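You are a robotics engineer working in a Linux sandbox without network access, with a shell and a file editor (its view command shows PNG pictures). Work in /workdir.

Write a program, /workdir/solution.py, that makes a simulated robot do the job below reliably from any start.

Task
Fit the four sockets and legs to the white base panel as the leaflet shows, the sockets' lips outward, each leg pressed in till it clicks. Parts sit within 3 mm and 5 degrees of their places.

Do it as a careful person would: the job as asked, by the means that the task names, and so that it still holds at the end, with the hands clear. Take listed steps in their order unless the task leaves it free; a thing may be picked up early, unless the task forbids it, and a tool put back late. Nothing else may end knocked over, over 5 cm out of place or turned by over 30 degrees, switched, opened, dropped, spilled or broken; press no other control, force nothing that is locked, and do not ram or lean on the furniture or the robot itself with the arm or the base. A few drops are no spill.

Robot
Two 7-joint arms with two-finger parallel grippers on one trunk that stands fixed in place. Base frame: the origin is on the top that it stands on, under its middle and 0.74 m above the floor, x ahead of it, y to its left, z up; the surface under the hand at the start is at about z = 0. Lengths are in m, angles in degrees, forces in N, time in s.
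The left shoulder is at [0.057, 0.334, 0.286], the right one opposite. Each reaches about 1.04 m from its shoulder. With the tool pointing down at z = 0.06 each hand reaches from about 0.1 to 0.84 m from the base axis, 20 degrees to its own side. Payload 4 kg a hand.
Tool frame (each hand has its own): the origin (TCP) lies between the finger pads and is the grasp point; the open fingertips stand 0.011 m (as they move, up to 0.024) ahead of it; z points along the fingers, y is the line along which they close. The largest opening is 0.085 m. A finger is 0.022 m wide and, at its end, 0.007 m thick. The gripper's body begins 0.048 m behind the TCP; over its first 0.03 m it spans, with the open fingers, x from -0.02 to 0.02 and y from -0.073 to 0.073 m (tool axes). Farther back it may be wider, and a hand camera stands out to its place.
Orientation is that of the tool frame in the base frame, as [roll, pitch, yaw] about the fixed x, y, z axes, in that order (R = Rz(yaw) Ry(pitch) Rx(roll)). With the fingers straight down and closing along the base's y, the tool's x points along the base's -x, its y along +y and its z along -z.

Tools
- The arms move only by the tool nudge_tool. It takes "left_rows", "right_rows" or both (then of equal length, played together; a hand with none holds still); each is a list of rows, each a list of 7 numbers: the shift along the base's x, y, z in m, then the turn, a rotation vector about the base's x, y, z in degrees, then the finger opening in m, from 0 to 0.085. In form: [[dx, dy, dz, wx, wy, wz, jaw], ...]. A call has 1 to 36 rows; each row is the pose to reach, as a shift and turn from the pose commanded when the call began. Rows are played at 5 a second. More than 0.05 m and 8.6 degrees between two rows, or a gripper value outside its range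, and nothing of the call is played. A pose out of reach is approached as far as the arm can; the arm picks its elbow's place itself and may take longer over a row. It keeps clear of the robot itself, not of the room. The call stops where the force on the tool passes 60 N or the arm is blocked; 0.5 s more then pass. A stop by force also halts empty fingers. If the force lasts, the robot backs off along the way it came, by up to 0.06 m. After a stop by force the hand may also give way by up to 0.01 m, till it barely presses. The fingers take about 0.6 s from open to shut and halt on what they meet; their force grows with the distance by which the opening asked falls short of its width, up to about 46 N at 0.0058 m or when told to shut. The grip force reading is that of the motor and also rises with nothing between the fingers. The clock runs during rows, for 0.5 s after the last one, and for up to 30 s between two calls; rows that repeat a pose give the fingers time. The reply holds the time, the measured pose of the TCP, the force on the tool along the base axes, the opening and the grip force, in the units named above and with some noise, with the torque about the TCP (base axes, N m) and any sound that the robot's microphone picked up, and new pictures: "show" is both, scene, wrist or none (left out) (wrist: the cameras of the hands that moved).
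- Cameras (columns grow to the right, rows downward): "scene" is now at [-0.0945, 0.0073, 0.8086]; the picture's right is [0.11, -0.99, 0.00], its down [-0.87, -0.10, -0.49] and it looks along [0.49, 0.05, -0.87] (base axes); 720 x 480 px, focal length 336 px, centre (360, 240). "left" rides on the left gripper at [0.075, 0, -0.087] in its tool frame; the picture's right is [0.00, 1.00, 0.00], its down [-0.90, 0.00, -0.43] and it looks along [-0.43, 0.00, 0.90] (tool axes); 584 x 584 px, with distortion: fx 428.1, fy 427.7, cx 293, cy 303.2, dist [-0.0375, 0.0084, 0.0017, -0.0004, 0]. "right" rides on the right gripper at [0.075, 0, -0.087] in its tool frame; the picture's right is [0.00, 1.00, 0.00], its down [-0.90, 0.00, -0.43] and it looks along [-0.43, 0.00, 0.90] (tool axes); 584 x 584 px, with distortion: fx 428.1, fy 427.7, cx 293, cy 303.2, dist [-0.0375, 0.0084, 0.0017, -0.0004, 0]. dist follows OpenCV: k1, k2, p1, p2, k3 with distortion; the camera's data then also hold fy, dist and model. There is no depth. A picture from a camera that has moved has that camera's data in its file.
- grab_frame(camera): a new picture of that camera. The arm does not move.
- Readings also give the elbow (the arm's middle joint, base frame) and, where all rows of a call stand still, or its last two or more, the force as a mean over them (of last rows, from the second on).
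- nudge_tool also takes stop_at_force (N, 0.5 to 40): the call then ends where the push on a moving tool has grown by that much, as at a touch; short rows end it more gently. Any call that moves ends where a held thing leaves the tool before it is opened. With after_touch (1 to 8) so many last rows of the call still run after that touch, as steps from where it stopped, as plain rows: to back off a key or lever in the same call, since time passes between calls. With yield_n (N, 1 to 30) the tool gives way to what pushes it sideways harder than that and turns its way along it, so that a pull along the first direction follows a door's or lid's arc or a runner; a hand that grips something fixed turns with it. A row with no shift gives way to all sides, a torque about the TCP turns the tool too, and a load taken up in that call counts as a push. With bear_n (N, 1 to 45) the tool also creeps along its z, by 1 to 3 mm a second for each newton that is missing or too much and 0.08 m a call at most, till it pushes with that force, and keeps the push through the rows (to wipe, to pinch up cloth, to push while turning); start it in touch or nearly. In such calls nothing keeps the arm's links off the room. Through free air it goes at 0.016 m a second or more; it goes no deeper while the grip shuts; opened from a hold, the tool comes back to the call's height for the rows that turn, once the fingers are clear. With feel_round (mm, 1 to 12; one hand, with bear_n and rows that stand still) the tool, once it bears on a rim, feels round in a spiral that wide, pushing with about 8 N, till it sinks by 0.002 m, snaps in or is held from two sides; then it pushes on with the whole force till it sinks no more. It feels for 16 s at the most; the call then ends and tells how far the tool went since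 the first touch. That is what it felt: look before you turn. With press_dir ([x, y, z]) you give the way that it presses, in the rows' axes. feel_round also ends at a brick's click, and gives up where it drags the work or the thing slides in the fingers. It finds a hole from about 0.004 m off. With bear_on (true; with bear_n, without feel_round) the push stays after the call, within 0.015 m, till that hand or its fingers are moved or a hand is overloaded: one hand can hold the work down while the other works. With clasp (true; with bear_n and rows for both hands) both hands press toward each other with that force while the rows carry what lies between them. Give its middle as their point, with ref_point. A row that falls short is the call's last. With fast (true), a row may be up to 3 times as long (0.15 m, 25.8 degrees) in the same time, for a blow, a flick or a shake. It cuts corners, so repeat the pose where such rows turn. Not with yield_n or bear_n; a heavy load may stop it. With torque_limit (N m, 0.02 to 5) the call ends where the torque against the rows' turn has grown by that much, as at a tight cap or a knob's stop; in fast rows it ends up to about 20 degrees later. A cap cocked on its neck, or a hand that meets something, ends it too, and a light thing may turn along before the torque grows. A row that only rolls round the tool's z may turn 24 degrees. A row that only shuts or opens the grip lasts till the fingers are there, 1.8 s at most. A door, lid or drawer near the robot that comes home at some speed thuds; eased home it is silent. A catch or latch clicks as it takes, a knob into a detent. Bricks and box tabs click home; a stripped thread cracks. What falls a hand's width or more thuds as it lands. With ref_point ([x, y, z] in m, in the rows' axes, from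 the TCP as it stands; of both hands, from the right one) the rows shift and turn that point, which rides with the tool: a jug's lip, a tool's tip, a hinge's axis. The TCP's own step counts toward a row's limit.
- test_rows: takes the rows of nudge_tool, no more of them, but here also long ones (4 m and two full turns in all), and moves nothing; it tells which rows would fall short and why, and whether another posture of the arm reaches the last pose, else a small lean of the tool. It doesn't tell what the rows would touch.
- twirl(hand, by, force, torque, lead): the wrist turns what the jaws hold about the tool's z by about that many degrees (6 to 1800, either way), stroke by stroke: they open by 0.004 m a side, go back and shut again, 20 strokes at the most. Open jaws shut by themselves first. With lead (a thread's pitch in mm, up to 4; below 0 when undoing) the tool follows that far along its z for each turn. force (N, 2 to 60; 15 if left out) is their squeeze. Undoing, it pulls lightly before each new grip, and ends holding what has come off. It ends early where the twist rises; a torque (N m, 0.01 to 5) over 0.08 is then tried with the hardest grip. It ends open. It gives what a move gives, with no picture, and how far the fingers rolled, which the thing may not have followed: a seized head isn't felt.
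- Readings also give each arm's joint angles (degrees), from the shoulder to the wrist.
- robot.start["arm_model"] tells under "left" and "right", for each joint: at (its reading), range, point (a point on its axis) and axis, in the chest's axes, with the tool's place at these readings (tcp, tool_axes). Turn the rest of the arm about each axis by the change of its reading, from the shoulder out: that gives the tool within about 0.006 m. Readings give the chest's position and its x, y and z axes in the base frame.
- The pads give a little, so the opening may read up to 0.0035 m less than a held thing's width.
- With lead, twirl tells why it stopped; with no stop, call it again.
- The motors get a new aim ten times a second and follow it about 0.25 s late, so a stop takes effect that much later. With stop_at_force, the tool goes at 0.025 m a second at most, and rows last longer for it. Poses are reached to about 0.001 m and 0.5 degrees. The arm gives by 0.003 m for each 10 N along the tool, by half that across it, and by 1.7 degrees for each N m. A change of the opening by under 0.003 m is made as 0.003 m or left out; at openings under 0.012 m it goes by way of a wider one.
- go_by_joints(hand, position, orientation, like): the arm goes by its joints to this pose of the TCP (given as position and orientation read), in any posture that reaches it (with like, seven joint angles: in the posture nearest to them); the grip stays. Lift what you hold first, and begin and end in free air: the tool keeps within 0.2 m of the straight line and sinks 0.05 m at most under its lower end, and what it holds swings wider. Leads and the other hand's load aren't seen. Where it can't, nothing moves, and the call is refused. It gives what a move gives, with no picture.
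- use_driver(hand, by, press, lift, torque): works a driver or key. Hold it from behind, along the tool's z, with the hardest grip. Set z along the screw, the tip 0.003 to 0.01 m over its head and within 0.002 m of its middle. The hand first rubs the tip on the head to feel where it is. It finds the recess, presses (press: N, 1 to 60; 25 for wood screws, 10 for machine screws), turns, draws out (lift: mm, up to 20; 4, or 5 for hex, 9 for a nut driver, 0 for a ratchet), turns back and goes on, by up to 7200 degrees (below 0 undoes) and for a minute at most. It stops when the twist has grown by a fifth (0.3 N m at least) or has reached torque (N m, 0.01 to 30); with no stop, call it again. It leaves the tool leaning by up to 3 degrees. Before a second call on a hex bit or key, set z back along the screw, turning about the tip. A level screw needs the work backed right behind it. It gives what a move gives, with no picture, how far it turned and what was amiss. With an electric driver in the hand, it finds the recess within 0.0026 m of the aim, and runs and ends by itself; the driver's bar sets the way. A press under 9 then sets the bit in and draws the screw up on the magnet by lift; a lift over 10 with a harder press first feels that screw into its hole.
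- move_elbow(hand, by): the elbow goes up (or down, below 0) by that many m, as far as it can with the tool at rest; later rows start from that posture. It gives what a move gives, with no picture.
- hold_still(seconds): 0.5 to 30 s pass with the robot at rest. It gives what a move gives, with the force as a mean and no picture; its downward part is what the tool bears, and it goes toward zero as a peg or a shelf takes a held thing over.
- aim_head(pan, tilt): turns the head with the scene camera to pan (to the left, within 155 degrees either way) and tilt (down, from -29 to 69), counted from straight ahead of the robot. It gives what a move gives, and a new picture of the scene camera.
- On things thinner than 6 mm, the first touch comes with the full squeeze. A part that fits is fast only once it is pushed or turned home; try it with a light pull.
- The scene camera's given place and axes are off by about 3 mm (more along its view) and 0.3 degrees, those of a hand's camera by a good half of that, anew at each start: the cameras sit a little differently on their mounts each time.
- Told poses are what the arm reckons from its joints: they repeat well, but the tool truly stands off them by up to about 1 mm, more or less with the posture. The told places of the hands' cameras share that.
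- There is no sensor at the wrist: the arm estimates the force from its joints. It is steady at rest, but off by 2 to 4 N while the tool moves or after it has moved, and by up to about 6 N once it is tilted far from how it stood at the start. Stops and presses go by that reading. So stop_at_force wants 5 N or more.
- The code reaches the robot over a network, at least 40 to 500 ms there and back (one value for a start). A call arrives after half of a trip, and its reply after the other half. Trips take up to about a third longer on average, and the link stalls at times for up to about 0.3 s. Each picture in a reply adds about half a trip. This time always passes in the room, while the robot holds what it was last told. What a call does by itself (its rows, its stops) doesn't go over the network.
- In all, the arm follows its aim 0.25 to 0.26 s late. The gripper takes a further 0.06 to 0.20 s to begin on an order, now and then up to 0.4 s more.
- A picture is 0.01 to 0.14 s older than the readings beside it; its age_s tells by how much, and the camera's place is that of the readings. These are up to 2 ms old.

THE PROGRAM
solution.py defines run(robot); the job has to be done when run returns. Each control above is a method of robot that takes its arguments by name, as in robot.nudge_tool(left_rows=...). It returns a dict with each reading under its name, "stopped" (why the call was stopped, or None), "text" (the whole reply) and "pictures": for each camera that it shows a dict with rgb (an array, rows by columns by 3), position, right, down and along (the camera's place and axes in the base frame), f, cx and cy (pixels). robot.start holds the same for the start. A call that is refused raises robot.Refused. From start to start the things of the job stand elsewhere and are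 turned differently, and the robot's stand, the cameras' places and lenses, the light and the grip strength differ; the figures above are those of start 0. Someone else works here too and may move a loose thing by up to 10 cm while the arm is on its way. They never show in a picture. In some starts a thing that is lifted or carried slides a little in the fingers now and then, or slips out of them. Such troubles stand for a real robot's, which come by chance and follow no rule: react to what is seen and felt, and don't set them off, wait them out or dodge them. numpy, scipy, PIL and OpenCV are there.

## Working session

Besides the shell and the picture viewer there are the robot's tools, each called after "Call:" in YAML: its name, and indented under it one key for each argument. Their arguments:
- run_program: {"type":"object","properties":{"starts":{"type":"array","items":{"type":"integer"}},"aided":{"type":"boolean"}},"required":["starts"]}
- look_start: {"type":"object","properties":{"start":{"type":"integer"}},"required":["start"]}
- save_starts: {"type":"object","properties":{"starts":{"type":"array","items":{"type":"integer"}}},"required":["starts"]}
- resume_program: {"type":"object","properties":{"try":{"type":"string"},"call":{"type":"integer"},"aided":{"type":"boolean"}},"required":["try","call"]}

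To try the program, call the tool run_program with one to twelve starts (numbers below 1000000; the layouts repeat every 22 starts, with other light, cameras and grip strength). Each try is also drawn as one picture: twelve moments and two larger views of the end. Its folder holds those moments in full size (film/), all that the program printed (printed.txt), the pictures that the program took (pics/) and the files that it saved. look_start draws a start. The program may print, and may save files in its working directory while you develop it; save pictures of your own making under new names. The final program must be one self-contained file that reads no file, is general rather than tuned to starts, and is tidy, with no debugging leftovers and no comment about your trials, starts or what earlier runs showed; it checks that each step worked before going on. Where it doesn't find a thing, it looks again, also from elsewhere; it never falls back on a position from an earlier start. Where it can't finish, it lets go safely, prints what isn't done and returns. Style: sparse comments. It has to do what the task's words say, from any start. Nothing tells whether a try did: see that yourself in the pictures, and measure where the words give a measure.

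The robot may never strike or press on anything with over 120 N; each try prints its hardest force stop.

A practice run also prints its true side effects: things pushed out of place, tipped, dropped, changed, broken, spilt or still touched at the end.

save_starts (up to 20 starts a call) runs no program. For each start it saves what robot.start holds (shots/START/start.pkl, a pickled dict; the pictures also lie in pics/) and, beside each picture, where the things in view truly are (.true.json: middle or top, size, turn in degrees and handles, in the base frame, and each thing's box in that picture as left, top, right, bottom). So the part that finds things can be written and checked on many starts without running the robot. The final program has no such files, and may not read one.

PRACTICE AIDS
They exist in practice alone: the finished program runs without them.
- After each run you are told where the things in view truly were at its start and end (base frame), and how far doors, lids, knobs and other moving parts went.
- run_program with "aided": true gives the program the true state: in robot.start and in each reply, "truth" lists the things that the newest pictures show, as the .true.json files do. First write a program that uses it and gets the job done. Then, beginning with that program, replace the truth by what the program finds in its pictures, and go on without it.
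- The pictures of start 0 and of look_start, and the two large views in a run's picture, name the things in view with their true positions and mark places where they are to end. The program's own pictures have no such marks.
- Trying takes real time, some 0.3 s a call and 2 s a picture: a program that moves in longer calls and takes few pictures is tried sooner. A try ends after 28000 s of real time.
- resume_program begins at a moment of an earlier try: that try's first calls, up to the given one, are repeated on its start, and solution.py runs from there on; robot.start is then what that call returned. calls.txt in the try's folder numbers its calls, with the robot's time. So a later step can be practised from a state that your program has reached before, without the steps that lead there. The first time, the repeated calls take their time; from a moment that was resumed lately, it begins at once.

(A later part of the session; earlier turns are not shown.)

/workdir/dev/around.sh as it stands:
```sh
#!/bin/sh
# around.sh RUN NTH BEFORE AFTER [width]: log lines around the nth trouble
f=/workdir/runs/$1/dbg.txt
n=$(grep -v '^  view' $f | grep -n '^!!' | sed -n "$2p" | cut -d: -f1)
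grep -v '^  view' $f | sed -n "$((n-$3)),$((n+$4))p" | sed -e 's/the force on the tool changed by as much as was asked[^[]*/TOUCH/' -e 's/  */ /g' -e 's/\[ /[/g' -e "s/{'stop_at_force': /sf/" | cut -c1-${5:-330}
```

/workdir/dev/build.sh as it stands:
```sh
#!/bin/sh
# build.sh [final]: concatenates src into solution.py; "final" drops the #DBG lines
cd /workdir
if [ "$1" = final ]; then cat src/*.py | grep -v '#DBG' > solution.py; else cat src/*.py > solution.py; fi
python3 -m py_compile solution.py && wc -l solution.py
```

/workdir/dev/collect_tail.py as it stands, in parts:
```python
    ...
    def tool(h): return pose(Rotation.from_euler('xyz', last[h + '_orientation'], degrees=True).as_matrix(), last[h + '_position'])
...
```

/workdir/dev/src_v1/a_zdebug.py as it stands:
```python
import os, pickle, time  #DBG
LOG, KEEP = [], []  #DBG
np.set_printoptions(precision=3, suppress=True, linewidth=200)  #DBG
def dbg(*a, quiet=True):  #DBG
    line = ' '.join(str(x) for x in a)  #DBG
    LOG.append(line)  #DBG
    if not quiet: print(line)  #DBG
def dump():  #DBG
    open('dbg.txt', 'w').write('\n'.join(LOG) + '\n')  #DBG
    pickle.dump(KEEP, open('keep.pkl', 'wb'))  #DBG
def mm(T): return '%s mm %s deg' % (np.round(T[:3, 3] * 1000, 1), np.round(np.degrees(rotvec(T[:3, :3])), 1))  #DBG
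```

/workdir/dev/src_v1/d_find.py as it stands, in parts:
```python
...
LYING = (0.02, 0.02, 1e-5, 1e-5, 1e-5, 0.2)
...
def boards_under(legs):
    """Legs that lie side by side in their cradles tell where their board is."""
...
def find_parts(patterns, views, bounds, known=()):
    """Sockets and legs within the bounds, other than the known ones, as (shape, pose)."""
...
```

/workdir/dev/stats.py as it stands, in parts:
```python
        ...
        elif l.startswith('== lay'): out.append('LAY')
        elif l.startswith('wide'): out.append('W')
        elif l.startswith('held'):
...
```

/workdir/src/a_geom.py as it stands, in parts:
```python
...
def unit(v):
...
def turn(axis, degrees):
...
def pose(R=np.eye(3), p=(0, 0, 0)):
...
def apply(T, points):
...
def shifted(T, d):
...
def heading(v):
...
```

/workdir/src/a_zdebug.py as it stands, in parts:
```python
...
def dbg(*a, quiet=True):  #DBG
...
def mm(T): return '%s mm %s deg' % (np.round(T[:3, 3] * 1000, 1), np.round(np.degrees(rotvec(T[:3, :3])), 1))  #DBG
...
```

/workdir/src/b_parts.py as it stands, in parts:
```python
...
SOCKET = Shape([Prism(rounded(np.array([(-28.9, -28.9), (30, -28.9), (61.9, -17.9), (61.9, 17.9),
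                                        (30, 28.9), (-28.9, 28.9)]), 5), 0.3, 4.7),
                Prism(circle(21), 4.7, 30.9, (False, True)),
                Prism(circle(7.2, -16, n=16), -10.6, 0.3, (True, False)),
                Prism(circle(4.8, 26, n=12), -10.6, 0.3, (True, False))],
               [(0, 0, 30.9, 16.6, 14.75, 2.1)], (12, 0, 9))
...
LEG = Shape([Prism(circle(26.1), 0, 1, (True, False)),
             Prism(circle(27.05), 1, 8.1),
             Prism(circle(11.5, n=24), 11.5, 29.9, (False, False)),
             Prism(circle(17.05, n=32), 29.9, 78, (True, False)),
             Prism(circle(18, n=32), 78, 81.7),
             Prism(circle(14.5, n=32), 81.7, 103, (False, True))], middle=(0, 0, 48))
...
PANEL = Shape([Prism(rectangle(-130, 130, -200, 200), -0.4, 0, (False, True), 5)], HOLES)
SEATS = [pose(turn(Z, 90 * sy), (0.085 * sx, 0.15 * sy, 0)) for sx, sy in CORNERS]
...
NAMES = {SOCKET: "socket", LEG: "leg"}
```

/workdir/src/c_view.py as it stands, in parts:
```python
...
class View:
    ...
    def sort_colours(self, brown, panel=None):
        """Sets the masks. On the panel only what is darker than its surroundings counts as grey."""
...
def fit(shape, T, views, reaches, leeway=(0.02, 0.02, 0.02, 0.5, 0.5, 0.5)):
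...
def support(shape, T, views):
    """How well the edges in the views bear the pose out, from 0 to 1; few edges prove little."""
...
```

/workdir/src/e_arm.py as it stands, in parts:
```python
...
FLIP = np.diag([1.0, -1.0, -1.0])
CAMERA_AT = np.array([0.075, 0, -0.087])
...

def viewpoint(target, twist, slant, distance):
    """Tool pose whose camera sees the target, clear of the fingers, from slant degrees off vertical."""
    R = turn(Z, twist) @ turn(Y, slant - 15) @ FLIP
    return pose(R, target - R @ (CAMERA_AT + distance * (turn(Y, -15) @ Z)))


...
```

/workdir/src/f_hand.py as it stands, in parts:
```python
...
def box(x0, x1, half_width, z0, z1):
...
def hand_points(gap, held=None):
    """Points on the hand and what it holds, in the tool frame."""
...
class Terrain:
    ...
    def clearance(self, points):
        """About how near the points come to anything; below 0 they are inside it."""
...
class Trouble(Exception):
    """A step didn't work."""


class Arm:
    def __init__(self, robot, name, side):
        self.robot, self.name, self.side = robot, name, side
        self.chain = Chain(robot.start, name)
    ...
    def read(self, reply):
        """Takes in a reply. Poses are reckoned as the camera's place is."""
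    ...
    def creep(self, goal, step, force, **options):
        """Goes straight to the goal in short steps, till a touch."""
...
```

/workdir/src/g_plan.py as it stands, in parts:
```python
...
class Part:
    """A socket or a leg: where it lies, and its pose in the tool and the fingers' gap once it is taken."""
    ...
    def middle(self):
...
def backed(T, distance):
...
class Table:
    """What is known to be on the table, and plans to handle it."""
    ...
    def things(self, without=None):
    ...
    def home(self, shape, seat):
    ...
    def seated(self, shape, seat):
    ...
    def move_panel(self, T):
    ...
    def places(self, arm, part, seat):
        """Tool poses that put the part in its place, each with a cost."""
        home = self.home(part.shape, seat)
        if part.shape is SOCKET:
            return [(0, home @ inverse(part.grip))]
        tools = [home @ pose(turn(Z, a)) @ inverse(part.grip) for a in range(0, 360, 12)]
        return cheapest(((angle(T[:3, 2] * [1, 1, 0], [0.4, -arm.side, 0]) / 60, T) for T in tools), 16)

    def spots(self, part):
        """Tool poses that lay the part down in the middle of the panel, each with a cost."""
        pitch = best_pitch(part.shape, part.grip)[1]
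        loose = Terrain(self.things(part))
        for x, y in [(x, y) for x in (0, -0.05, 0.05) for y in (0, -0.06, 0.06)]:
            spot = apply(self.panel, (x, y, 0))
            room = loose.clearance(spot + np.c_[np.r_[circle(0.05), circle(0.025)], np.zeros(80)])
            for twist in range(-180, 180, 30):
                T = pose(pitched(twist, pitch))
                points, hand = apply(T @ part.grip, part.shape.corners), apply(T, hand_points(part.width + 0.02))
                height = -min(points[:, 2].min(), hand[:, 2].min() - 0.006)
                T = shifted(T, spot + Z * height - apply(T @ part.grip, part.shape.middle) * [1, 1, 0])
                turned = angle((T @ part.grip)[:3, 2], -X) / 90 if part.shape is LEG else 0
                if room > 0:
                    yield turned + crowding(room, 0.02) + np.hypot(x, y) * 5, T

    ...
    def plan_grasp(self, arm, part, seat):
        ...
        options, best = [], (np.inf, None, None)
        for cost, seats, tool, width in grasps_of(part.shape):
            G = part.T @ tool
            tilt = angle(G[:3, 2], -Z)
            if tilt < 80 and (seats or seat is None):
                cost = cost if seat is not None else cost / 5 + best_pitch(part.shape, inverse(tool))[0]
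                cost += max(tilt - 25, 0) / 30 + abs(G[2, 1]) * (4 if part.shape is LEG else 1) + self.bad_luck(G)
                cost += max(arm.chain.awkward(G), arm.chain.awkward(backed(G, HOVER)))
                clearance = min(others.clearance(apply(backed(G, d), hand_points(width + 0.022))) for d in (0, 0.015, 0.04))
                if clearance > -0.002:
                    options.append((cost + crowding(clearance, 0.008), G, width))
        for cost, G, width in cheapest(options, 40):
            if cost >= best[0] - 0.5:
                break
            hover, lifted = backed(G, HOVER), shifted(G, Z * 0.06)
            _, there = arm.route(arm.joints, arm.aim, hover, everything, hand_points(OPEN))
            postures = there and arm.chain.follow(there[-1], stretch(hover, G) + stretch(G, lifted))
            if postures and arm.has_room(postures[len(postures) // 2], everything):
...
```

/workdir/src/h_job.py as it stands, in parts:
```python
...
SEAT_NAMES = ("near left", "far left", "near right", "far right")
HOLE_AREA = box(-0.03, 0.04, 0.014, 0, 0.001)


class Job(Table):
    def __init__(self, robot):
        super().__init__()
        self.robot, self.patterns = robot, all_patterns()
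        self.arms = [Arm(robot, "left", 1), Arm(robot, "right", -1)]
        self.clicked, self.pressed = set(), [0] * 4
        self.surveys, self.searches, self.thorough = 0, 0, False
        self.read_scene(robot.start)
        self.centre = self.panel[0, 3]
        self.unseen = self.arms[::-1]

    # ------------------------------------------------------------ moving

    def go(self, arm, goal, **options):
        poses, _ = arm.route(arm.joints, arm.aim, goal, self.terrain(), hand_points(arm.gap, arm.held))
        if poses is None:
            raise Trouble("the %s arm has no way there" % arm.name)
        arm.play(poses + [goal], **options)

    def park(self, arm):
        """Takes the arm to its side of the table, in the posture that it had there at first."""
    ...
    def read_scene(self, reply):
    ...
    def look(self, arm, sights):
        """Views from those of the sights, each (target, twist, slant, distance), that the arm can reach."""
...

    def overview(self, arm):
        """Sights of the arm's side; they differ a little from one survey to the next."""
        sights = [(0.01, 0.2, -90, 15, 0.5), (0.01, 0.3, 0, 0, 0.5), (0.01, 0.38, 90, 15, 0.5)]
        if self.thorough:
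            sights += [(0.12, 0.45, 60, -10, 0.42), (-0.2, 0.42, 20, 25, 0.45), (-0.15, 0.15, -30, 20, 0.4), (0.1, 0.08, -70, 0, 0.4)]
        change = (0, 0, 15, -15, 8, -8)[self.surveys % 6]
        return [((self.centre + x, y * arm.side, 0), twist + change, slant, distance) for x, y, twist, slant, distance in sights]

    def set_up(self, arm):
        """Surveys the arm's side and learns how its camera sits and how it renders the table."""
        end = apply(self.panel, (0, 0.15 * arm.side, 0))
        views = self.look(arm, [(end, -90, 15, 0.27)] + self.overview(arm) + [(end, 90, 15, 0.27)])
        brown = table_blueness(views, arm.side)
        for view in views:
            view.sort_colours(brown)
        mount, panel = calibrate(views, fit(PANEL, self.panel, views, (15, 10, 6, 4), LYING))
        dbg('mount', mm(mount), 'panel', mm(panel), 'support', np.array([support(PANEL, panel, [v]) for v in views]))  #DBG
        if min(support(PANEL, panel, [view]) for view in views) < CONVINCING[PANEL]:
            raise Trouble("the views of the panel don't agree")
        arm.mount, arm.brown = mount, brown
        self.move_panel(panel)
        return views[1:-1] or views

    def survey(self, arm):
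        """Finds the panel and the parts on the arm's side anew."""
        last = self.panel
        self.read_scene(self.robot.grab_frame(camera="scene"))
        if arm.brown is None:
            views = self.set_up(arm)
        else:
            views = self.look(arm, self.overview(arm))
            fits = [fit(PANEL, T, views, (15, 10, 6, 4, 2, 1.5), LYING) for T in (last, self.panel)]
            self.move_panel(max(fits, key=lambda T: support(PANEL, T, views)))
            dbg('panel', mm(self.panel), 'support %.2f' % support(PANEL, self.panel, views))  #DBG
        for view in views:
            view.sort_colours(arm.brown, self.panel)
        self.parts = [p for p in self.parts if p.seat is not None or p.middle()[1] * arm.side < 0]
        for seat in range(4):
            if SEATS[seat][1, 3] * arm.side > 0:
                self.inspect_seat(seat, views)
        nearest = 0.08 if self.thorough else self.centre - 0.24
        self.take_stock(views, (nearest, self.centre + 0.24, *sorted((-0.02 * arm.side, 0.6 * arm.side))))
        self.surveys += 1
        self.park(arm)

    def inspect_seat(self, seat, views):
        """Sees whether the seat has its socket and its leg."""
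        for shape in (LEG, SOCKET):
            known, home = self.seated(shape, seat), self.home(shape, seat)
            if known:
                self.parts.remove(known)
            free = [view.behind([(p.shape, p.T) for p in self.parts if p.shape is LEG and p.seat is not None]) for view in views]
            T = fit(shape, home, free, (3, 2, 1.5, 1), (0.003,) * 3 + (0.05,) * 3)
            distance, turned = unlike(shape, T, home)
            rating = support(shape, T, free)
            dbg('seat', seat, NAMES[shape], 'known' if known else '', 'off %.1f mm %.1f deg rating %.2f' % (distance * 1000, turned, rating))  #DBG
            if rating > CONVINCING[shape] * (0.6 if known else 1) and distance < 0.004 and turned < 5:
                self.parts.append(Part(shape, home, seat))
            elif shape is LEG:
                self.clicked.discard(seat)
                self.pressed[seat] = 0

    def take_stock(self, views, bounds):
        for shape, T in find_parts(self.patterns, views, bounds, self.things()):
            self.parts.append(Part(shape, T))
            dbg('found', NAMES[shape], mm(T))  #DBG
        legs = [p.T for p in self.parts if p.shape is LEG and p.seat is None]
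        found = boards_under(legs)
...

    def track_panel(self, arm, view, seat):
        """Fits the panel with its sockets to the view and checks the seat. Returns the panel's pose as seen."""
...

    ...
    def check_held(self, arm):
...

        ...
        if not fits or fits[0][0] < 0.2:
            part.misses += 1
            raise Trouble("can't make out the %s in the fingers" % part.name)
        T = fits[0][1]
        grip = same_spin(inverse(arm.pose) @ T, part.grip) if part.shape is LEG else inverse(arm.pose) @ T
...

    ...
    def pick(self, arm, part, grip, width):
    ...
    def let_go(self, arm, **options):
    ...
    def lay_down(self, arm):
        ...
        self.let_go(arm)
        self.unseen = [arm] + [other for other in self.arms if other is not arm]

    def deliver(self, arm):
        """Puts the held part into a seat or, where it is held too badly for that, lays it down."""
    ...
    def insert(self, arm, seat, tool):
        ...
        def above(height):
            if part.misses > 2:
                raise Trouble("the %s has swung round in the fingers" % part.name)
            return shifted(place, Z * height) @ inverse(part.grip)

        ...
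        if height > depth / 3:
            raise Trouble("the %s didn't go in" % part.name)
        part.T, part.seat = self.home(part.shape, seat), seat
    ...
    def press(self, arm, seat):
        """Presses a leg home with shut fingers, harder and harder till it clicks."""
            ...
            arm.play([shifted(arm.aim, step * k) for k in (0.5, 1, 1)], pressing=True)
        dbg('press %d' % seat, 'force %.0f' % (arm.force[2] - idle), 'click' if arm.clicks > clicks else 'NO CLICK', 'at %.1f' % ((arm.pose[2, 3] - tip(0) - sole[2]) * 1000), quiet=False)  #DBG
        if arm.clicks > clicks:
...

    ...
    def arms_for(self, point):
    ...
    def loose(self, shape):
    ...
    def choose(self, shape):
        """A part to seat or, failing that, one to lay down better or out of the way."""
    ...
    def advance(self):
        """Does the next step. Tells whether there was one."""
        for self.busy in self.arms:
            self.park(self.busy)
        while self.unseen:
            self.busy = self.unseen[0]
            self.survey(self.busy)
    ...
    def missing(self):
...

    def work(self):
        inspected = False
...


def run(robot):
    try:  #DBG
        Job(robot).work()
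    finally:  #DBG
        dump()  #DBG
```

View /workdir/v/a.png

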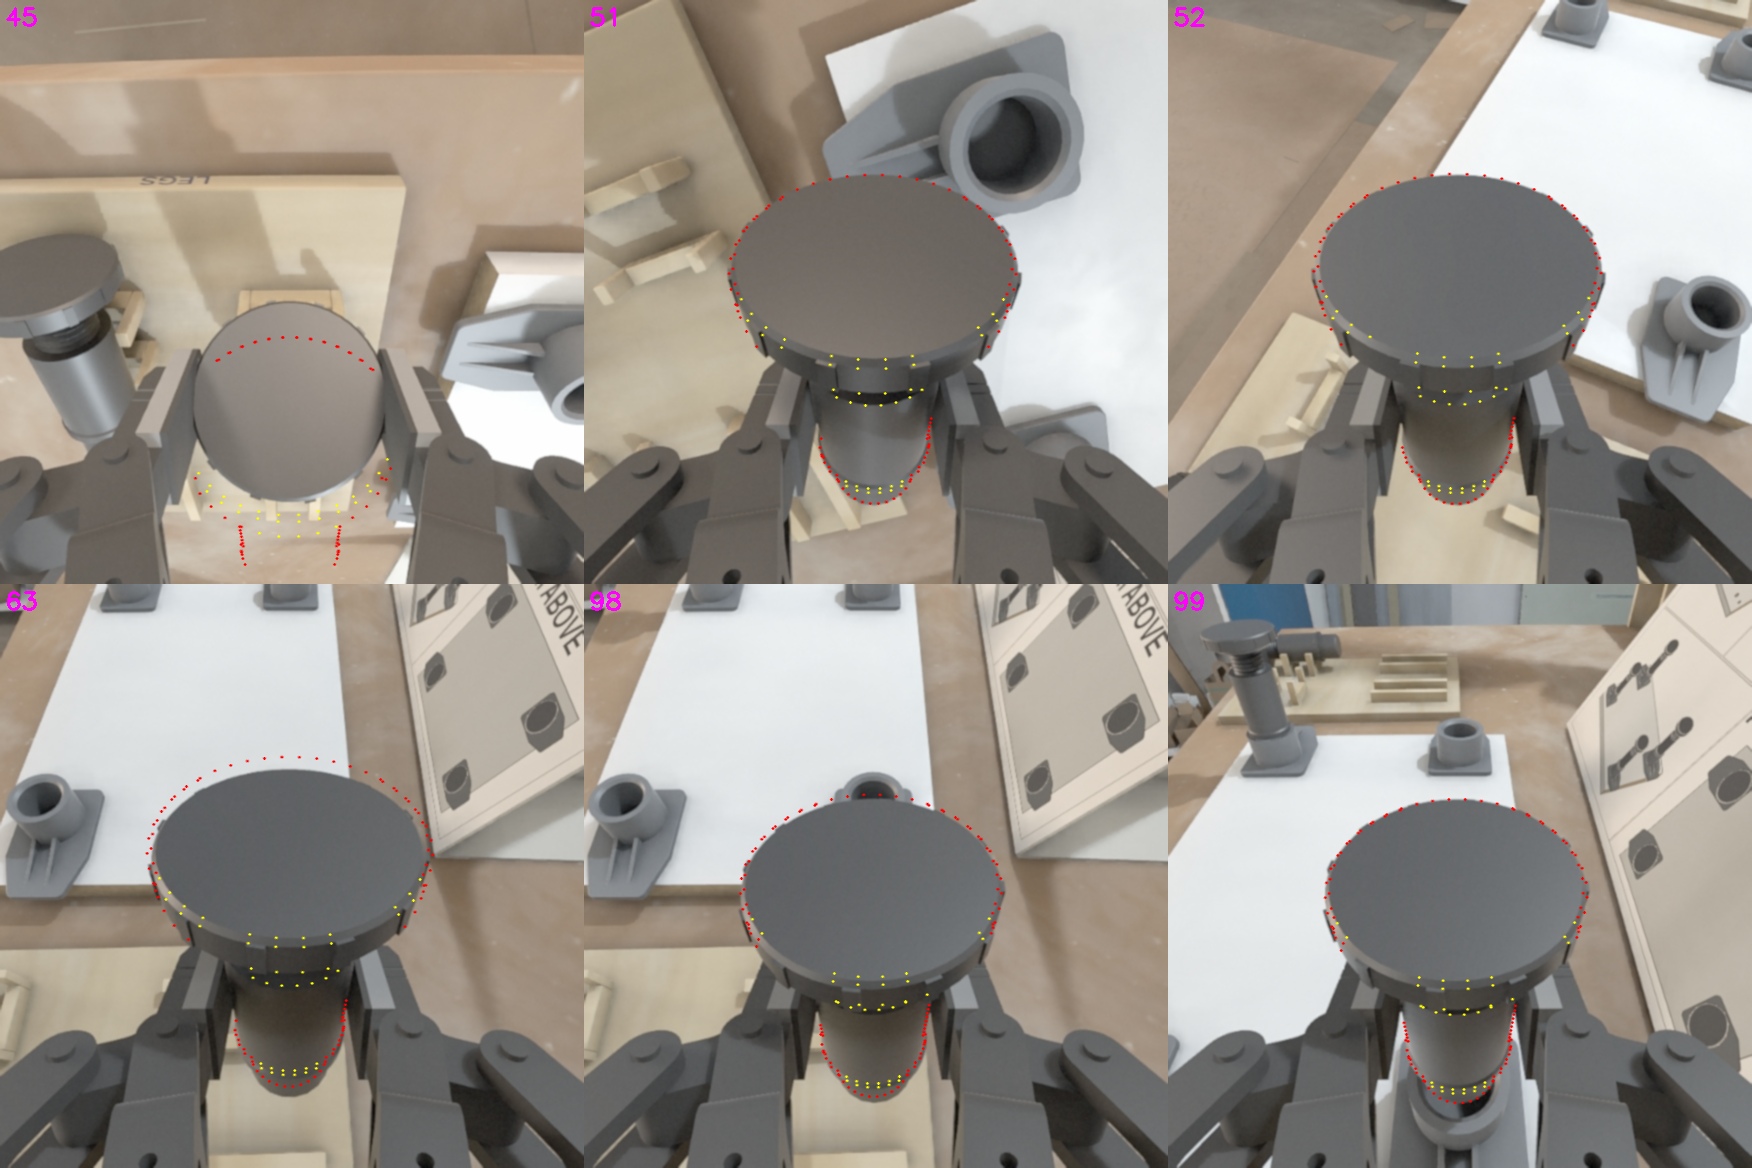

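```bash
cd /workdir && python3 - <<'EOF'
import re
def sub(f,a,b):
    s=open(f).read(); assert s.count(a)==1,(f,a,s.count(a)); open(f,'w').write(s.replace(a,b))
sub('src/e_arm.py','''def viewpoint(target, twist, slant, distance):
    """Tool pose whose camera sees the target, clear of the fingers, from slant degrees off vertical."""
    R = turn(Z, twist) @ turn(Y, slant - 15) @ FLIP
    return pose(R, target - R @ (CAMERA_AT + distance * (turn(Y, -15) @ Z)))
''','''def viewpoint(target, twist, slant, distance, aside=-15):
    """Tool pose whose camera sees the target from slant degrees off vertical, aside degrees off the tool's z."""
    R = turn(Z, twist) @ turn(Y, slant + aside) @ FLIP
    return pose(R, target - R @ (CAMERA_AT + distance * (turn(Y, aside) @ Z)))
''')
sub('src/f_hand.py','''    """A step didn't work."""
''','''    """A step didn't work."""


class Miss(Trouble):
    """A step didn't work, but the part is still held and the table is as it was."""
''')
sub('src/g_plan.py','''                clearance = min(others.clearance(apply(backed(G, d), hand_points(width + 0.022))) for d in (0, 0.015, 0.04))
''','''                clearance = min(others.clearance(apply(backed(G, d), hand_points(width + extra)))
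                                for d, extra in ((0, 0), (0, 0.022), (0.015, 0.022), (0.04, 0.022)))
''')
sub('src/g_plan.py','''    def spots(self, part):''','''    def sight(self, part, seat, tool):
        """A tool pose like the given one, from which the camera sees the seat past the held part."""
        rays = apply(part.grip, part.shape.corners) - CAMERA_AT
        aside = max(np.degrees(np.arctan2(rays[:, 0], rays[:, 2])).max() + 10, -15)
        slant = np.clip(-np.degrees(np.arctan2(tool[2, 0], -tool[2, 2])) - aside, -38, 20)
        target = apply(self.home(SOCKET, seat), 0.02 * Z if part.shape is LEG else 0.005 * X)
        terrain, body = self.terrain(), hand_points(part.width, part)
        for distance in np.arange(0.18, 0.4, 0.02):
            T = viewpoint(target, heading(np.cross(Z, tool[:3, 1])), slant, distance, aside)
            if terrain.clearance(apply(T, body)) > 0.025 and T[2, 3] > tool[2, 3] + 0.035:
                break
        return T

    def spots(self, part):''')
sub('src/h_job.py','''        if part.shape is SOCKET:
            sight = shifted(tool, unit(tool[:3, 0] * [1, 1, 0]) * -0.06 + Z * 0.05)
        else:
            sight = viewpoint(apply(self.home(SOCKET, seat), 0.02 * Z), heading(tool[:3, 2]), -38, 0.3)
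        part.misses += 1
        self.go(arm, sight, look=True)
''','''        part.misses += 1
        self.go(arm, self.sight(part, seat, tool), look=True)
''')
sub('src/h_job.py','''raise Trouble("the %s has swung round in the fingers" % part.name)''','''raise Miss("the %s has swung round in the fingers" % part.name)''')
sub('src/h_job.py','''raise Trouble("the %s didn't go in" % part.name)''','''raise Miss("the %s didn't go in" % part.name)''')
sub('src/h_job.py','''raise Trouble("can't make out the %s in the fingers" % part.name)''','''raise Miss("can't make out the %s in the fingers" % part.name)''')
sub('src/h_job.py','''        for self.busy in self.arms:
            self.park(self.busy)
        while self.unseen:''','''        for self.busy in self.arms:
            if self.unseen or not self.busy.held:
                self.park(self.busy)
        while self.unseen:''')
s=open('src/h_job.py').read()
i=s.index('    def work(self):'); j=s.index('def run(robot)')
s=s[:i]+'''    def set_free(self, arm):
        """Leaves the hand empty and out of the way."""
        if arm.held and self.attempt(self.lay_down, arm):
            self.attempt(self.withdraw, arm)
        if arm.held:
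            arm.creep(shifted(arm.aim, -Z * arm.aim[2, 3]), 0.003, 8)
            self.let_go(arm)
        self.park(arm)

    def attempt(self, step, *arguments):
        """Runs the step. Returns its trouble, if it had any."""
        try:
            step(*arguments)
        except (Trouble, self.robot.Refused) as trouble:
            print("Trouble: %s" % trouble)
            dbg('!! t%.0f' % self.busy.reply['clock'], trouble)  #DBG
            return trouble

    def work(self):
        fewest, patience = np.inf, 0
        while not self.finished:
            if len(self.missing()) < fewest:
                fewest, patience = len(self.missing()), PATIENCE
            if patience == 0:
                break
            patience -= 1
            trouble = self.attempt(self.advance)
            if trouble:
                if not isinstance(trouble, Miss):
                    self.look_again(self.busy)
                self.attempt(self.withdraw, self.busy)
        for arm in self.arms:
            self.attempt(self.set_free, arm)
        print("Not done: " + ", ".join(self.missing()) if self.missing() else "Done: four sockets and four legs are in.")


'''+s[j:]
open('src/h_job.py','w').write(s)
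EOF
sed -n '/def advance/,/def missing/p' src/h_job.py
```

```text
    def advance(self):
        """Does the next step. Tells whether there was one."""
        for self.busy in self.arms:
            if self.unseen or not self.busy.held:
                self.park(self.busy)
        while self.unseen:
            self.busy = self.unseen[0]
            self.survey(self.busy)
            self.unseen.pop(0)
        self.thorough = False
        for self.busy in self.arms:
            if self.busy.held:
                self.deliver(self.busy)
                return True
        for seat in range(4):
            if self.seated(LEG, seat) and seat not in self.clicked and self.pressed[seat] < 2:
                self.busy = self.arms_for(self.home(LEG, seat)[:3, 3])[0]
                self.press(self.busy, seat)
                return True
        for shape in (SOCKET, LEG):
            if all(self.seated(shape, seat) for seat in range(4)):
                continue
            choice = self.choose(shape)
            if choice:
                self.busy, part, seat, grip, width = choice
                dbg('== step', self.busy.name, part.name, part.middle(), seat, mm(grip), width)  #DBG
                self.pick(self.busy, part, grip, width)
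                (self.lay_down if seat is None else self.deliver)(self.busy)
                return True
            if self.searches < 3:
                self.searches, self.thorough, self.unseen = self.searches + 1, True, list(self.arms)
                return True
        return False

    def missing(self):
```

```bash
cd /workdir && python3 - <<'EOF'
def sub(f,a,b):
    s=open(f).read(); assert s.count(a)==1,(f,a,s.count(a)); open(f,'w').write(s.replace(a,b))
def between(f,a,b,new):
    s=open(f).read(); i=s.index(a); j=s.index(b,i); open(f,'w').write(s[:i]+new+s[j:])
J='src/h_job.py'
sub(J,'''HOLE_AREA = box(-0.03, 0.04, 0.014, 0, 0.001)
''','''HOLE_AREA = box(-0.03, 0.04, 0.014, 0, 0.001)
PATIENCE = 14  # steps without progress
''')
between(J,'        self.surveys, self.searches, self.thorough','\n    # ------------------------------------------------------------ moving','''        self.surveys, self.searches, self.stale, self.finished = 0, 0, True, False
        self.read_scene(robot.start)
        self.centre, self.busy = self.panel[0, 3], self.arms[0]
''')
between(J,'    def overview(self, arm):','    def set_up','''    def overview(self, arm, thorough=False):
        """Sights of the arm's side; they differ a little from one survey to the next."""
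        sights = [(0.01, 0.2, -90, 15, 0.5), (0.01, 0.3, 0, 0, 0.5), (0.01, 0.38, 90, 15, 0.5)]
        if thorough:
            sights += [(0.12, 0.45, 60, -10, 0.42), (-0.2, 0.42, 20, 25, 0.45),
                       (-0.15, 0.15, -30, 20, 0.4), (0.1, 0.08, -70, 0, 0.4)]
        change = (0, 15, -15, 8, -8)[self.surveys % 5]
        return [((self.centre + x, y * arm.side, 0), twist + change, slant, distance)
                for x, y, twist, slant, distance in sights]

''')
between(J,'    def survey(self, arm):','    def inspect_seat','''    def survey(self, arm, thorough):
        """Finds the panel and the parts on the arm's side."""
        last = self.panel
        self.read_scene(self.robot.grab_frame(camera="scene"))
        if arm.brown is None:
            views = self.set_up(arm)
        else:
            views = self.look(arm, self.overview(arm, thorough))
            fits = [fit(PANEL, T, views, (15, 10, 6, 4, 2, 1.5), LYING) for T in (last, self.panel)]
            self.move_panel(max(fits, key=lambda T: support(PANEL, T, views)))
            dbg('panel', mm(self.panel), 'support %.2f' % support(PANEL, self.panel, views))  #DBG
        for view in views:
            view.sort_colours(arm.brown, self.panel)
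        for seat in range(4):
            if SEATS[seat][1, 3] * arm.side > 0:
                self.inspect_seat(seat, views)
        bounds = 0.08 if thorough else self.centre - 0.24, self.centre + 0.24, *sorted((-0.02 * arm.side, 0.6 * arm.side))
        for shape, T in find_parts(self.patterns, views, bounds, self.things()):
            self.parts.append(Part(shape, T))
            dbg('found', NAMES[shape], mm(T))  #DBG
        self.park(arm)

    def take_stock(self):
        """Finds everything anew, and looks from more sides if a part is missing."""
        for thorough in (False, True):
            self.parts = [p for p in self.parts if p.seat is not None]
            for self.busy in self.arms[::-1]:
                self.survey(self.busy, thorough)
            self.surveys += 1
            if all(sum(p.shape is shape for p in self.parts + [a.held for a in self.arms if a.held]) == 4 for shape in NAMES):
                break
        found = boards_under([p.T for p in self.loose(LEG)])
        self.boards = found + [T for T in self.boards if all(T[1, 3] * U[1, 3] < 0 for U in found)]
        self.stale = False

''')
between(J,'    def take_stock(self, views, bounds):','    def track_panel','')
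sub(J,'''        self.unseen = [arm] + [other for other in self.arms if other is not arm]
''','''        self.stale = True
''')
between(J,'    def advance(self):','    def missing','''    def step(self):
        """Does the next step. Tells whether there was one."""
        for self.busy in self.arms:
            if self.busy.held:
                self.deliver(self.busy)
                return True
        for seat in range(4):
            if self.seated(LEG, seat) and seat not in self.clicked and self.pressed[seat] < 2:
                self.busy = self.arms_for(self.home(LEG, seat)[:3, 3])[0]
                self.press(self.busy, seat)
                return True
        for shape in (SOCKET, LEG):
            if all(self.seated(shape, seat) for seat in range(4)):
                continue
            choice = self.choose(shape)
            if choice:
                self.busy, part, seat, grip, width = choice
                dbg('== step', self.busy.name, part.name, part.middle(), seat, mm(grip), width)  #DBG
                self.pick(self.busy, part, grip, width)
                (self.lay_down if seat is None else self.deliver)(self.busy)
                return True
            if self.searches < 3:
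                self.searches += 1
                raise Trouble("found no %s that can be taken" % NAMES[shape])
        return False

    def advance(self):
        """Looks round if that is due and does a step. The work ends when a fresh look finds no step to do."""
        looking = self.stale
        for self.busy in self.arms:
            if looking or not self.busy.held:
                self.park(self.busy)
        if looking:
            self.take_stock()
        if not self.step():
            self.finished, self.stale = looking, True

''')
sub(J,'''                if not isinstance(trouble, Miss):
                    self.look_again(self.busy)
''','''                self.stale |= not isinstance(trouble, Miss)
''')
sub(J,'''        Job(robot).work()
''','''        job = Job(robot)  #DBG
        sabotage(robot, job)  #DBG
        job.work()  #DBG
''')
s=open(J).read()
s=s.rstrip('\n')+'\n    return  #DBG\n    Job(robot).work()\n'
open(J,'w').write(s)
open('src/a_zdebug.py','a').write('''DROP = 0.0  #DBG
def sabotage(robot, job):  #DBG
    rng, state = np.random.default_rng(int(abs(robot.start['left_position'][0] * 1e4 + robot.start['pictures']['scene']['position'][1] * 1e7))), {'part': None, 'n': 0}  #DBG
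    class Proxy:  #DBG
        def __getattr__(self, k): return getattr(robot, k)  #DBG
        def nudge_tool(self, **kw):  #DBG
            arm = job.arms[0 if 'left_rows' in kw else 1]  #DBG
            rows = kw[arm.name + '_rows']  #DBG
            if arm.held is not None and arm.held is not state['part']:  #DBG
                state['part'], state['at'] = arm.held, (rng.integers(1, 32) if rng.random() < DROP and state['n'] < 5 else 10 ** 6)  #DBG
            if arm.held is not None and 'stop_at_force' not in kw:  #DBG
                k, state['at'] = state['at'], state['at'] - len(rows)  #DBG
                if 0 <= k < len(rows):  #DBG
                    state['n'] += 1  #DBG
                    rows = rows[:k] + [r[:6] + [arm.held.width + 0.012] for r in rows[k:k + 2]]  #DBG
                    kw[arm.name + '_rows'] = rows[-34:] + [rows[-1]] * 2  #DBG
                    robot.nudge_tool(**kw)  #DBG
                    dbg('SABOTAGE')  #DBG
                    return robot.nudge_tool(**{arm.name + '_rows': [[0] * 6 + [arm.jaw]] * 3})  #DBG
            return robot.nudge_tool(**kw)  #DBG
    for arm in job.arms: arm.robot = Proxy()  #DBG
''')
EOF
tail -12 src/h_job.py; sed -i 's/^DROP = 0.0/DROP = 0.4/' src/a_zdebug.py; sed -i "s/, quiet=False)  #DBG/)  #DBG/" src/h_job.py; dev/build.sh
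sed -i "s/elif l.startswith('wide')/elif l.startswith('SABO'): out.append('*')\n        elif l.startswith('wide')/" dev/stats.py
```

```text
        print("Not done: " + ", ".join(self.missing()) if self.missing() else "Done: four sockets and four legs are in.")


def run(robot):
    try:  #DBG
        job = Job(robot)  #DBG
        sabotage(robot, job)  #DBG
        job.work()  #DBG
    finally:  #DBG
        dump()  #DBG
    return  #DBG
    Job(robot).work()
1592 solution.py
```

Call:
run_program:
  starts: [11,12,13,14]

```text
start 11: the program ran to its end; ended at 525 s after 193 calls; force stops 0; side effects: none; picture: runs/017_start11/film.png
truly, at the start (base frame, m): cabinet base panel middle [0.454, 0.005, 0.009], turned 88.0 degrees; leg socket middle [0.342, -0.477, 0.021], turned 103.0 degrees; leg socket middle [0.412, -0.284, 0.034], turned 131.0 degrees; leg socket middle [0.63, 0.184, 0.021], turned -64.0 degrees; leg socket middle [0.385, 0.461, 0.021], turned -9.0 degrees; plinth leg middle [0.548, -0.388, 0.041], turned 98.0 degrees; plinth leg middle [0.535, -0.298, 0.041], turned 98.0 degrees; plinth leg middle [0.549, 0.289, 0.041], turned 89.0 degrees; plinth leg middle [0.551, 0.379, 0.041], turned 89.0 degrees; leg parts board middle [0.48, 0.336, 0.02], turned 89.0 degrees; leg parts board middle [0.472, -0.353, 0.02], turned 98.0 degrees; leg leaflet middle [0.184, -0.008, 0.133], turned 94.0 degrees
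truly, at the end (base frame, m): cabinet base panel middle [0.454, 0.005, 0.009], turned 88.0 degrees; leg socket middle [0.533, -0.164, 0.028], turned -92.0 degrees; leg socket middle [0.363, -0.158, 0.028], turned -92.0 degrees; leg socket middle [0.545, 0.168, 0.028], turned 88.0 degrees; leg socket middle [0.375, 0.175, 0.028], turned 88.0 degrees; plinth leg middle [0.364, -0.142, 0.079], turned -171.0 degrees; plinth leg middle [0.534, -0.147, 0.079], turned 153.0 degrees; plinth leg middle [0.545, 0.152, 0.079], turned -3.0 degrees; plinth leg middle [0.374, 0.158, 0.079], turned -1.0 degrees; leg parts board middle [0.472, -0.353, 0.02], turned 98.0 degrees; leg parts board middle [0.48, 0.336, 0.02], turned 89.0 degrees
Trouble: the leg left the fingers
Done: four sockets and four legs are in.

start 12: the program ran to its end; ended at 845 s after 311 calls; force stops 0; side effects: none; picture: runs/017_start12/film.png
truly, at the start (base frame, m): cabinet base panel middle [0.491, 0.03, 0.009], turned 91.0 degrees; leg socket middle [0.404, -0.48, 0.021], turned -9.0 degrees; leg socket middle [0.369, -0.265, 0.034], turned 48.0 degrees; leg socket middle [0.555, 0.487, 0.021], turned 153.0 degrees; leg socket middle [0.411, 0.398, 0.035], turned -52.0 degrees; plinth leg middle [0.55, -0.385, 0.041], turned 90.0 degrees; plinth leg middle [0.55, -0.295, 0.041], turned 90.0 degrees; plinth leg middle [0.545, 0.294, 0.041], turned 90.0 degrees; plinth leg middle [0.544, 0.384, 0.041], turned 90.0 degrees; leg parts board middle [0.475, 0.338, 0.02], turned 90.0 degrees; leg leaflet middle [0.163, 0.026, 0.133], turned 91.0 degrees; leg parts board middle [0.48, -0.34, 0.02], turned 90.0 degrees
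truly, at the end (base frame, m): cabinet base panel middle [0.491, 0.03, 0.009], turned 91.0 degrees; leg socket middle [0.409, -0.138, 0.028], turned -89.0 degrees; leg socket middle [0.579, -0.135, 0.028], turned -89.0 degrees; leg socket middle [0.573, 0.198, 0.028], turned 91.0 degrees; leg socket middle [0.403, 0.195, 0.028], turned 91.0 degrees; plinth leg middle [0.409, -0.121, 0.079], turned -64.0 degrees; plinth leg middle [0.579, -0.119, 0.079], turned 159.0 degrees; plinth leg middle [0.403, 0.179, 0.079], turned 0.0 degrees; plinth leg middle [0.573, 0.182, 0.079], turned -134.0 degrees; leg parts board middle [0.475, 0.338, 0.02], turned 90.0 degrees; leg parts board middle [0.48, -0.34, 0.02], turned 90.0 degrees
Trouble: the socket left the fingers
Trouble: the leg left the fingers
Trouble: the leg left the fingers
Trouble: the leg left the fingers
Trouble: the leg left the fingers
Done: four sockets and four legs are in.

start 13: the program ran to its end; ended at 866 s after 324 calls; force stops 0; side effects: none; picture: runs/017_start13/film.png
truly, at the start (base frame, m): cabinet base panel middle [0.474, -0.014, 0.009], turned 95.0 degrees; leg socket middle [0.366, -0.482, 0.021], turned 139.0 degrees; leg socket middle [0.639, -0.148, 0.021], turned 94.0 degrees; leg socket middle [0.314, 0.294, 0.021], turned 81.0 degrees; leg socket middle [0.435, 0.253, 0.031], turned 96.0 degrees; plinth leg middle [0.56, -0.398, 0.041], turned 95.0 degrees; plinth leg middle [0.553, -0.309, 0.041], turned 95.0 degrees; plinth leg middle [0.55, 0.295, 0.041], turned 90.0 degrees; plinth leg middle [0.55, 0.385, 0.041], turned 90.0 degrees; leg parts board middle [0.48, 0.34, 0.02], turned 90.0 degrees; leg leaflet middle [0.163, -0.028, 0.133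], turned 92.0 degrees; leg parts board middle [0.487, -0.359, 0.02], turned 95.0 degrees
truly, at the end (base frame, m): cabinet base panel middle [0.474, -0.014, 0.009], turned 95.0 degrees; leg socket middle [0.404, -0.187, 0.028], turned -85.0 degrees; leg socket middle [0.574, -0.172, 0.028], turned -85.0 degrees; leg socket middle [0.543, 0.16, 0.028], turned 95.0 degrees; leg socket middle [0.374, 0.144, 0.028], turned 95.0 degrees; plinth leg middle [0.403, -0.171, 0.079], turned -5.0 degrees; plinth leg middle [0.572, -0.156, 0.079], turned 161.0 degrees; plinth leg middle [0.545, 0.143, 0.079], turned -73.0 degrees; plinth leg middle [0.376, 0.128, 0.079], turned -7.0 degrees; leg parts board middle [0.487, -0.359, 0.02], turned 94.0 degrees; leg parts board middle [0.48, 0.34, 0.02], turned 90.0 degrees
Trouble: the socket left the fingers
Trouble: the left arm has no way there
Trouble: the left arm has no way there
Trouble: the leg left the fingers
Trouble: the leg left the fingers
Trouble: the leg left the fingers
Trouble: the leg left the fingers
Done: four sockets and four legs are in.

start 14: the program ran to its end; ended at 747 s after 290 calls; force stops 0; side effects: none; picture: runs/017_start14/film.png
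truly, at the start (base frame, m): cabinet base panel middle [0.467, -0.006, 0.009], turned 99.0 degrees; leg socket middle [0.318, -0.473, 0.021], turned -9.0 degrees; leg socket middle [0.65, -0.082, 0.021], turned -110.0 degrees; leg socket middle [0.47, 0.237, 0.033], turned 135.0 degrees; leg socket middle [0.397, 0.439, 0.021], turned 25.0 degrees; plinth leg middle [0.531, -0.408, 0.041], turned 87.0 degrees; plinth leg middle [0.536, -0.318, 0.041], turned 87.0 degrees; plinth leg middle [0.576, 0.307, 0.041], turned 101.0 degrees; plinth leg middle [0.559, 0.396, 0.041], turned 101.0 degrees; leg parts board middle [0.499, 0.338, 0.02], turned 101.0 degrees; leg leaflet middle [0.175, -0.004, 0.133], turned 94.0 degrees; leg parts board middle [0.463, -0.359, 0.02], turned 87.0 degrees
truly, at the end (base frame, m): cabinet base panel middle [0.467, -0.006, 0.009], turned 99.0 degrees; leg socket middle [0.409, -0.184, 0.028], turned -81.0 degrees; leg socket middle [0.577, -0.158, 0.028], turned -81.0 degrees; leg socket middle [0.525, 0.171, 0.028], turned 99.0 degrees; leg socket middle [0.357, 0.145, 0.028], turned 99.0 degrees; plinth leg middle [0.406, -0.167, 0.079], turned 66.0 degrees; plinth leg middle [0.574, -0.141, 0.079], turned 153.0 degrees; plinth leg middle [0.528, 0.155, 0.079], turned -160.0 degrees; plinth leg middle [0.36, 0.129, 0.079], turned -15.0 degrees; leg parts board middle [0.463, -0.359, 0.02], turned 87.0 degrees; leg parts board middle [0.499, 0.338, 0.02], turned 101.0 degrees
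Trouble: the socket left the fingers
Trouble: the socket left the fingers
Trouble: the socket left the fingers
Trouble: the leg left the fingers
Trouble: the leg left the fingers
Done: four sockets and four legs are in.
```

```bash
cd /workdir && python3 dev/stats.py 017; dev/around.sh 017_start13 2 9 8 300; grep -h "^plan" runs/017*/dbg.txt | awk '{print $2,$3,$4,$5,$6,$7,$8,$9,$10,$11,$12,$13,$14}' | grep -v "+ [01]\." | head -40
```

```text
017_start11 |lS1 ~1mm/4° |rS2 ~1mm/2° |lS0 ~1mm/5° |rS3 ~0mm/3° |lL1 * !leg left the fingers |lL1 ~0mm/2° |rL3 |lL0 |rL2
017_start12 |rS2 !socket left the fingers |lS0 |lS1 |rS2 |rSNplate W ~2mm/3° LAY |lS3 |lL1 W ~12mm/31° LAY |lL0shaft ~5mm/2° |rL3 !leg left the fingers |rL3 * !leg left the fingers |lL1 * !leg left the fingers |lL1shaft W ~16mm/1° |rL2 !leg left the fingers |rL2shaft
017_start13 |rS3 * !socket left the fingers |rS3 |lS0 ~0mm/3° |rS2 |lS1 !left arm has no way there !left arm has no way there LAY |lS1 |lL1 * !leg left the fingers |rL3 |lL1 * !leg left the fingers |lL1 |rL2 !leg left the fingers |rL2 !leg left the fingers |rL2shaft |lL0
017_start14 |lS1 * !socket left the fingers |lS1 |rS3 |lS0 |rS2 * !socket left the fingers |rS2 * !socket left the fingers |rS2 ~1mm/4° |lL1 * !leg left the fingers |lL1 |rL3 |rL2 * !leg left the fingers |rL2shaft |lL0
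 l t231.7 n18 [0.351 0.336 0.185] off [0.3 -0.4 -0.1 -0.1 -0.2 0. ] F [0.1 0.8 -1.9] gap 0.0853 q [-20, 12, -22, 120, 5, 54, 128]
 l t234.1 n9 [0.315 0.28 0.128] off [-0.3 -0.1 -0.2 0.1 0.1 -0.2] F [-0.1 0. -2.3] gap 0.0853 q [-19, 20, -35, 128, 14, 44, 163]
lying socket moved [-0.5 -0.4 -0.2 -0.3 -0.2 0.5] rating 0.63
 l t235.6 n4 [0.309 0.28 0.089] off [-0.6 -0.5 0.3 0.2 -0. -0.1] F [-1.3 -0.2 -1.3] gap 0.0632 q [-15, 25, -32, 132, 19, 34, 157]
lying socket moved [0.1 -0. -0.1 0.1 0. -0. ] rating 0.62
 l t238.0 n9 [0.306 0.28 0.049] off [0.8 0.3 -0. 0. -0.1 -0. ] F [-0.9 -0.3 -1.5] gap 0.0632 sf10} q [-10, 31, -25, 135, 26, 25, 151]
 l t240.2 n4 [0.306 0.28 0.049] off [0.3 0.2 -0.1 0. -0. -0. ] F [-0.9 -0.6 -1.2] gap 0.0413 q [-9, 31, -25, 135, 26, 25, 151]
 l t241.5 n4 [0.305 0.28 0.109] off [-0.3 -0.3 0. -0. -0. 0. ] F [-0.1 -0.1 -2.3] gap 0.0413 q [-19, 22, -36, 131, 17, 38, 159]
held socket slid [0.4 -0.4 -0.3] turned 0.8 ratings [0.52 0.52 0.52 0.52 0.51 0.29]
!! t242 the left arm has no way there
 l t243.1 n4 [0.305 0.28 0.15 ] off [-0.3 -0.2 1. -0. -0.1 0. ] F [-0.7 -0.8 -2.8] gap 0.0413 q [-24, 16, -40, 128, 11, 47, 165]
 l t247.5 n18 [0.397 0.414 0.269] off [0.1 0.3 0.3 -0.2 -0.1 -0.1] F [-0.8 -0.9 -2.1] gap 0.0413 q [-24, 10, -12, 103, 2, 69, 68]
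 l t249.8 n9 [0.436 0.47 0.32 ] off [-0.1 -0. -0.3 -0. -0.2 -0. ] F [-1.9 -0.7 -3.2] gap 0.0413 q [-23, 13, -2, 90, 0, 77, 20]
 r t253.9 n16 [0.471 -0.148 0.396] off [-0.7 -0.1 0. 0. -0. -0. ] F [-0.3 0.2 0.3] gap 0.0853 q [10, 20, -22, 66, 7, 94, 75]
 r t257.7 n16 [0.438 -0.313 0.397] off [-0.1 0. 0.4 0. 0.2 -0.2] F [0.2 0.7 0.2] gap 0.0853 q [-5, -2, -4, 93, -4, 74, 16]
 r t261.6 n16 [0.501 -0.432 0.396] off [0.8 0.3 -0. 0.2 0.1 0.1] F [0.8 1. -0.2] gap 0.0853 q [-7, 19, 10, 67, -3, 94, -59]
panel [476.1 -16. 18. ] mm [0. 0. 4.9] deg support 0.37
seat 2 leg off 1.7 mm 0.6 deg rating 0.05
right socket [ 0.406 -0.041 0.024] 2 cost 0.41 + inf  
right socket [ 0.406 -0.041 0.024] 3 cost 0.95 + inf  
left socket [ 0.406 -0.041 0.024] 0 cost 1.09 + inf  
right socket [ 0.406 -0.041 0.024] 2 cost 0.41 + inf  
right socket [ 0.406 -0.041 0.024] 3 cost 0.95 + inf  
left socket [ 0.406 -0.041 0.024] 1 cost 1.39 + inf  
right socket [ 0.406 -0.041 0.024] 2 cost 0.41 + inf  
right socket [ 0.406 -0.041 0.024] 3 cost 0.95 + inf  
right socket [ 0.406 -0.041 0.024] 3 cost 0.95 + inf  
left socket [ 0.406 -0.041 0.024] 3 cost 2.95 + inf  
right socket [ 0.406 -0.041 0.024] None cost 0.00 + 9.45 ('tilt 1',
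left socket [ 0.406 -0.041 0.024] None cost 2.00 + 9.45 ('tilt 1',
left socket [0.313 0.291 0.021] 1 cost 1.37 + 3.54 ('tilt 7', 0.041,
left socket [0.313 0.291 0.021] 1 cost 1.39 + 3.54 ('tilt 7', 0.041,
left leg [0.553 0.385 0.041] 0 cost 1.62 + 2.53 ('tilt 23', 0.0528,
right socket [ 0.323 -0.421 0.034] 2 cost 1.33 + 2.93 ('tilt 17',
right socket [ 0.314 -0.394 0.027] 2 cost 1.21 + 6.27 ('tilt 28',
left socket [ 0.314 -0.394 0.027] 2 cost 3.21 + inf  
right leg [ 0.466 -0.273 0.028] 2 cost 0.79 + 2.41 ('tilt 23',
left leg [0.563 0.395 0.041] 0 cost 1.73 + 2.29 ('tilt 15', 0.0528,
```

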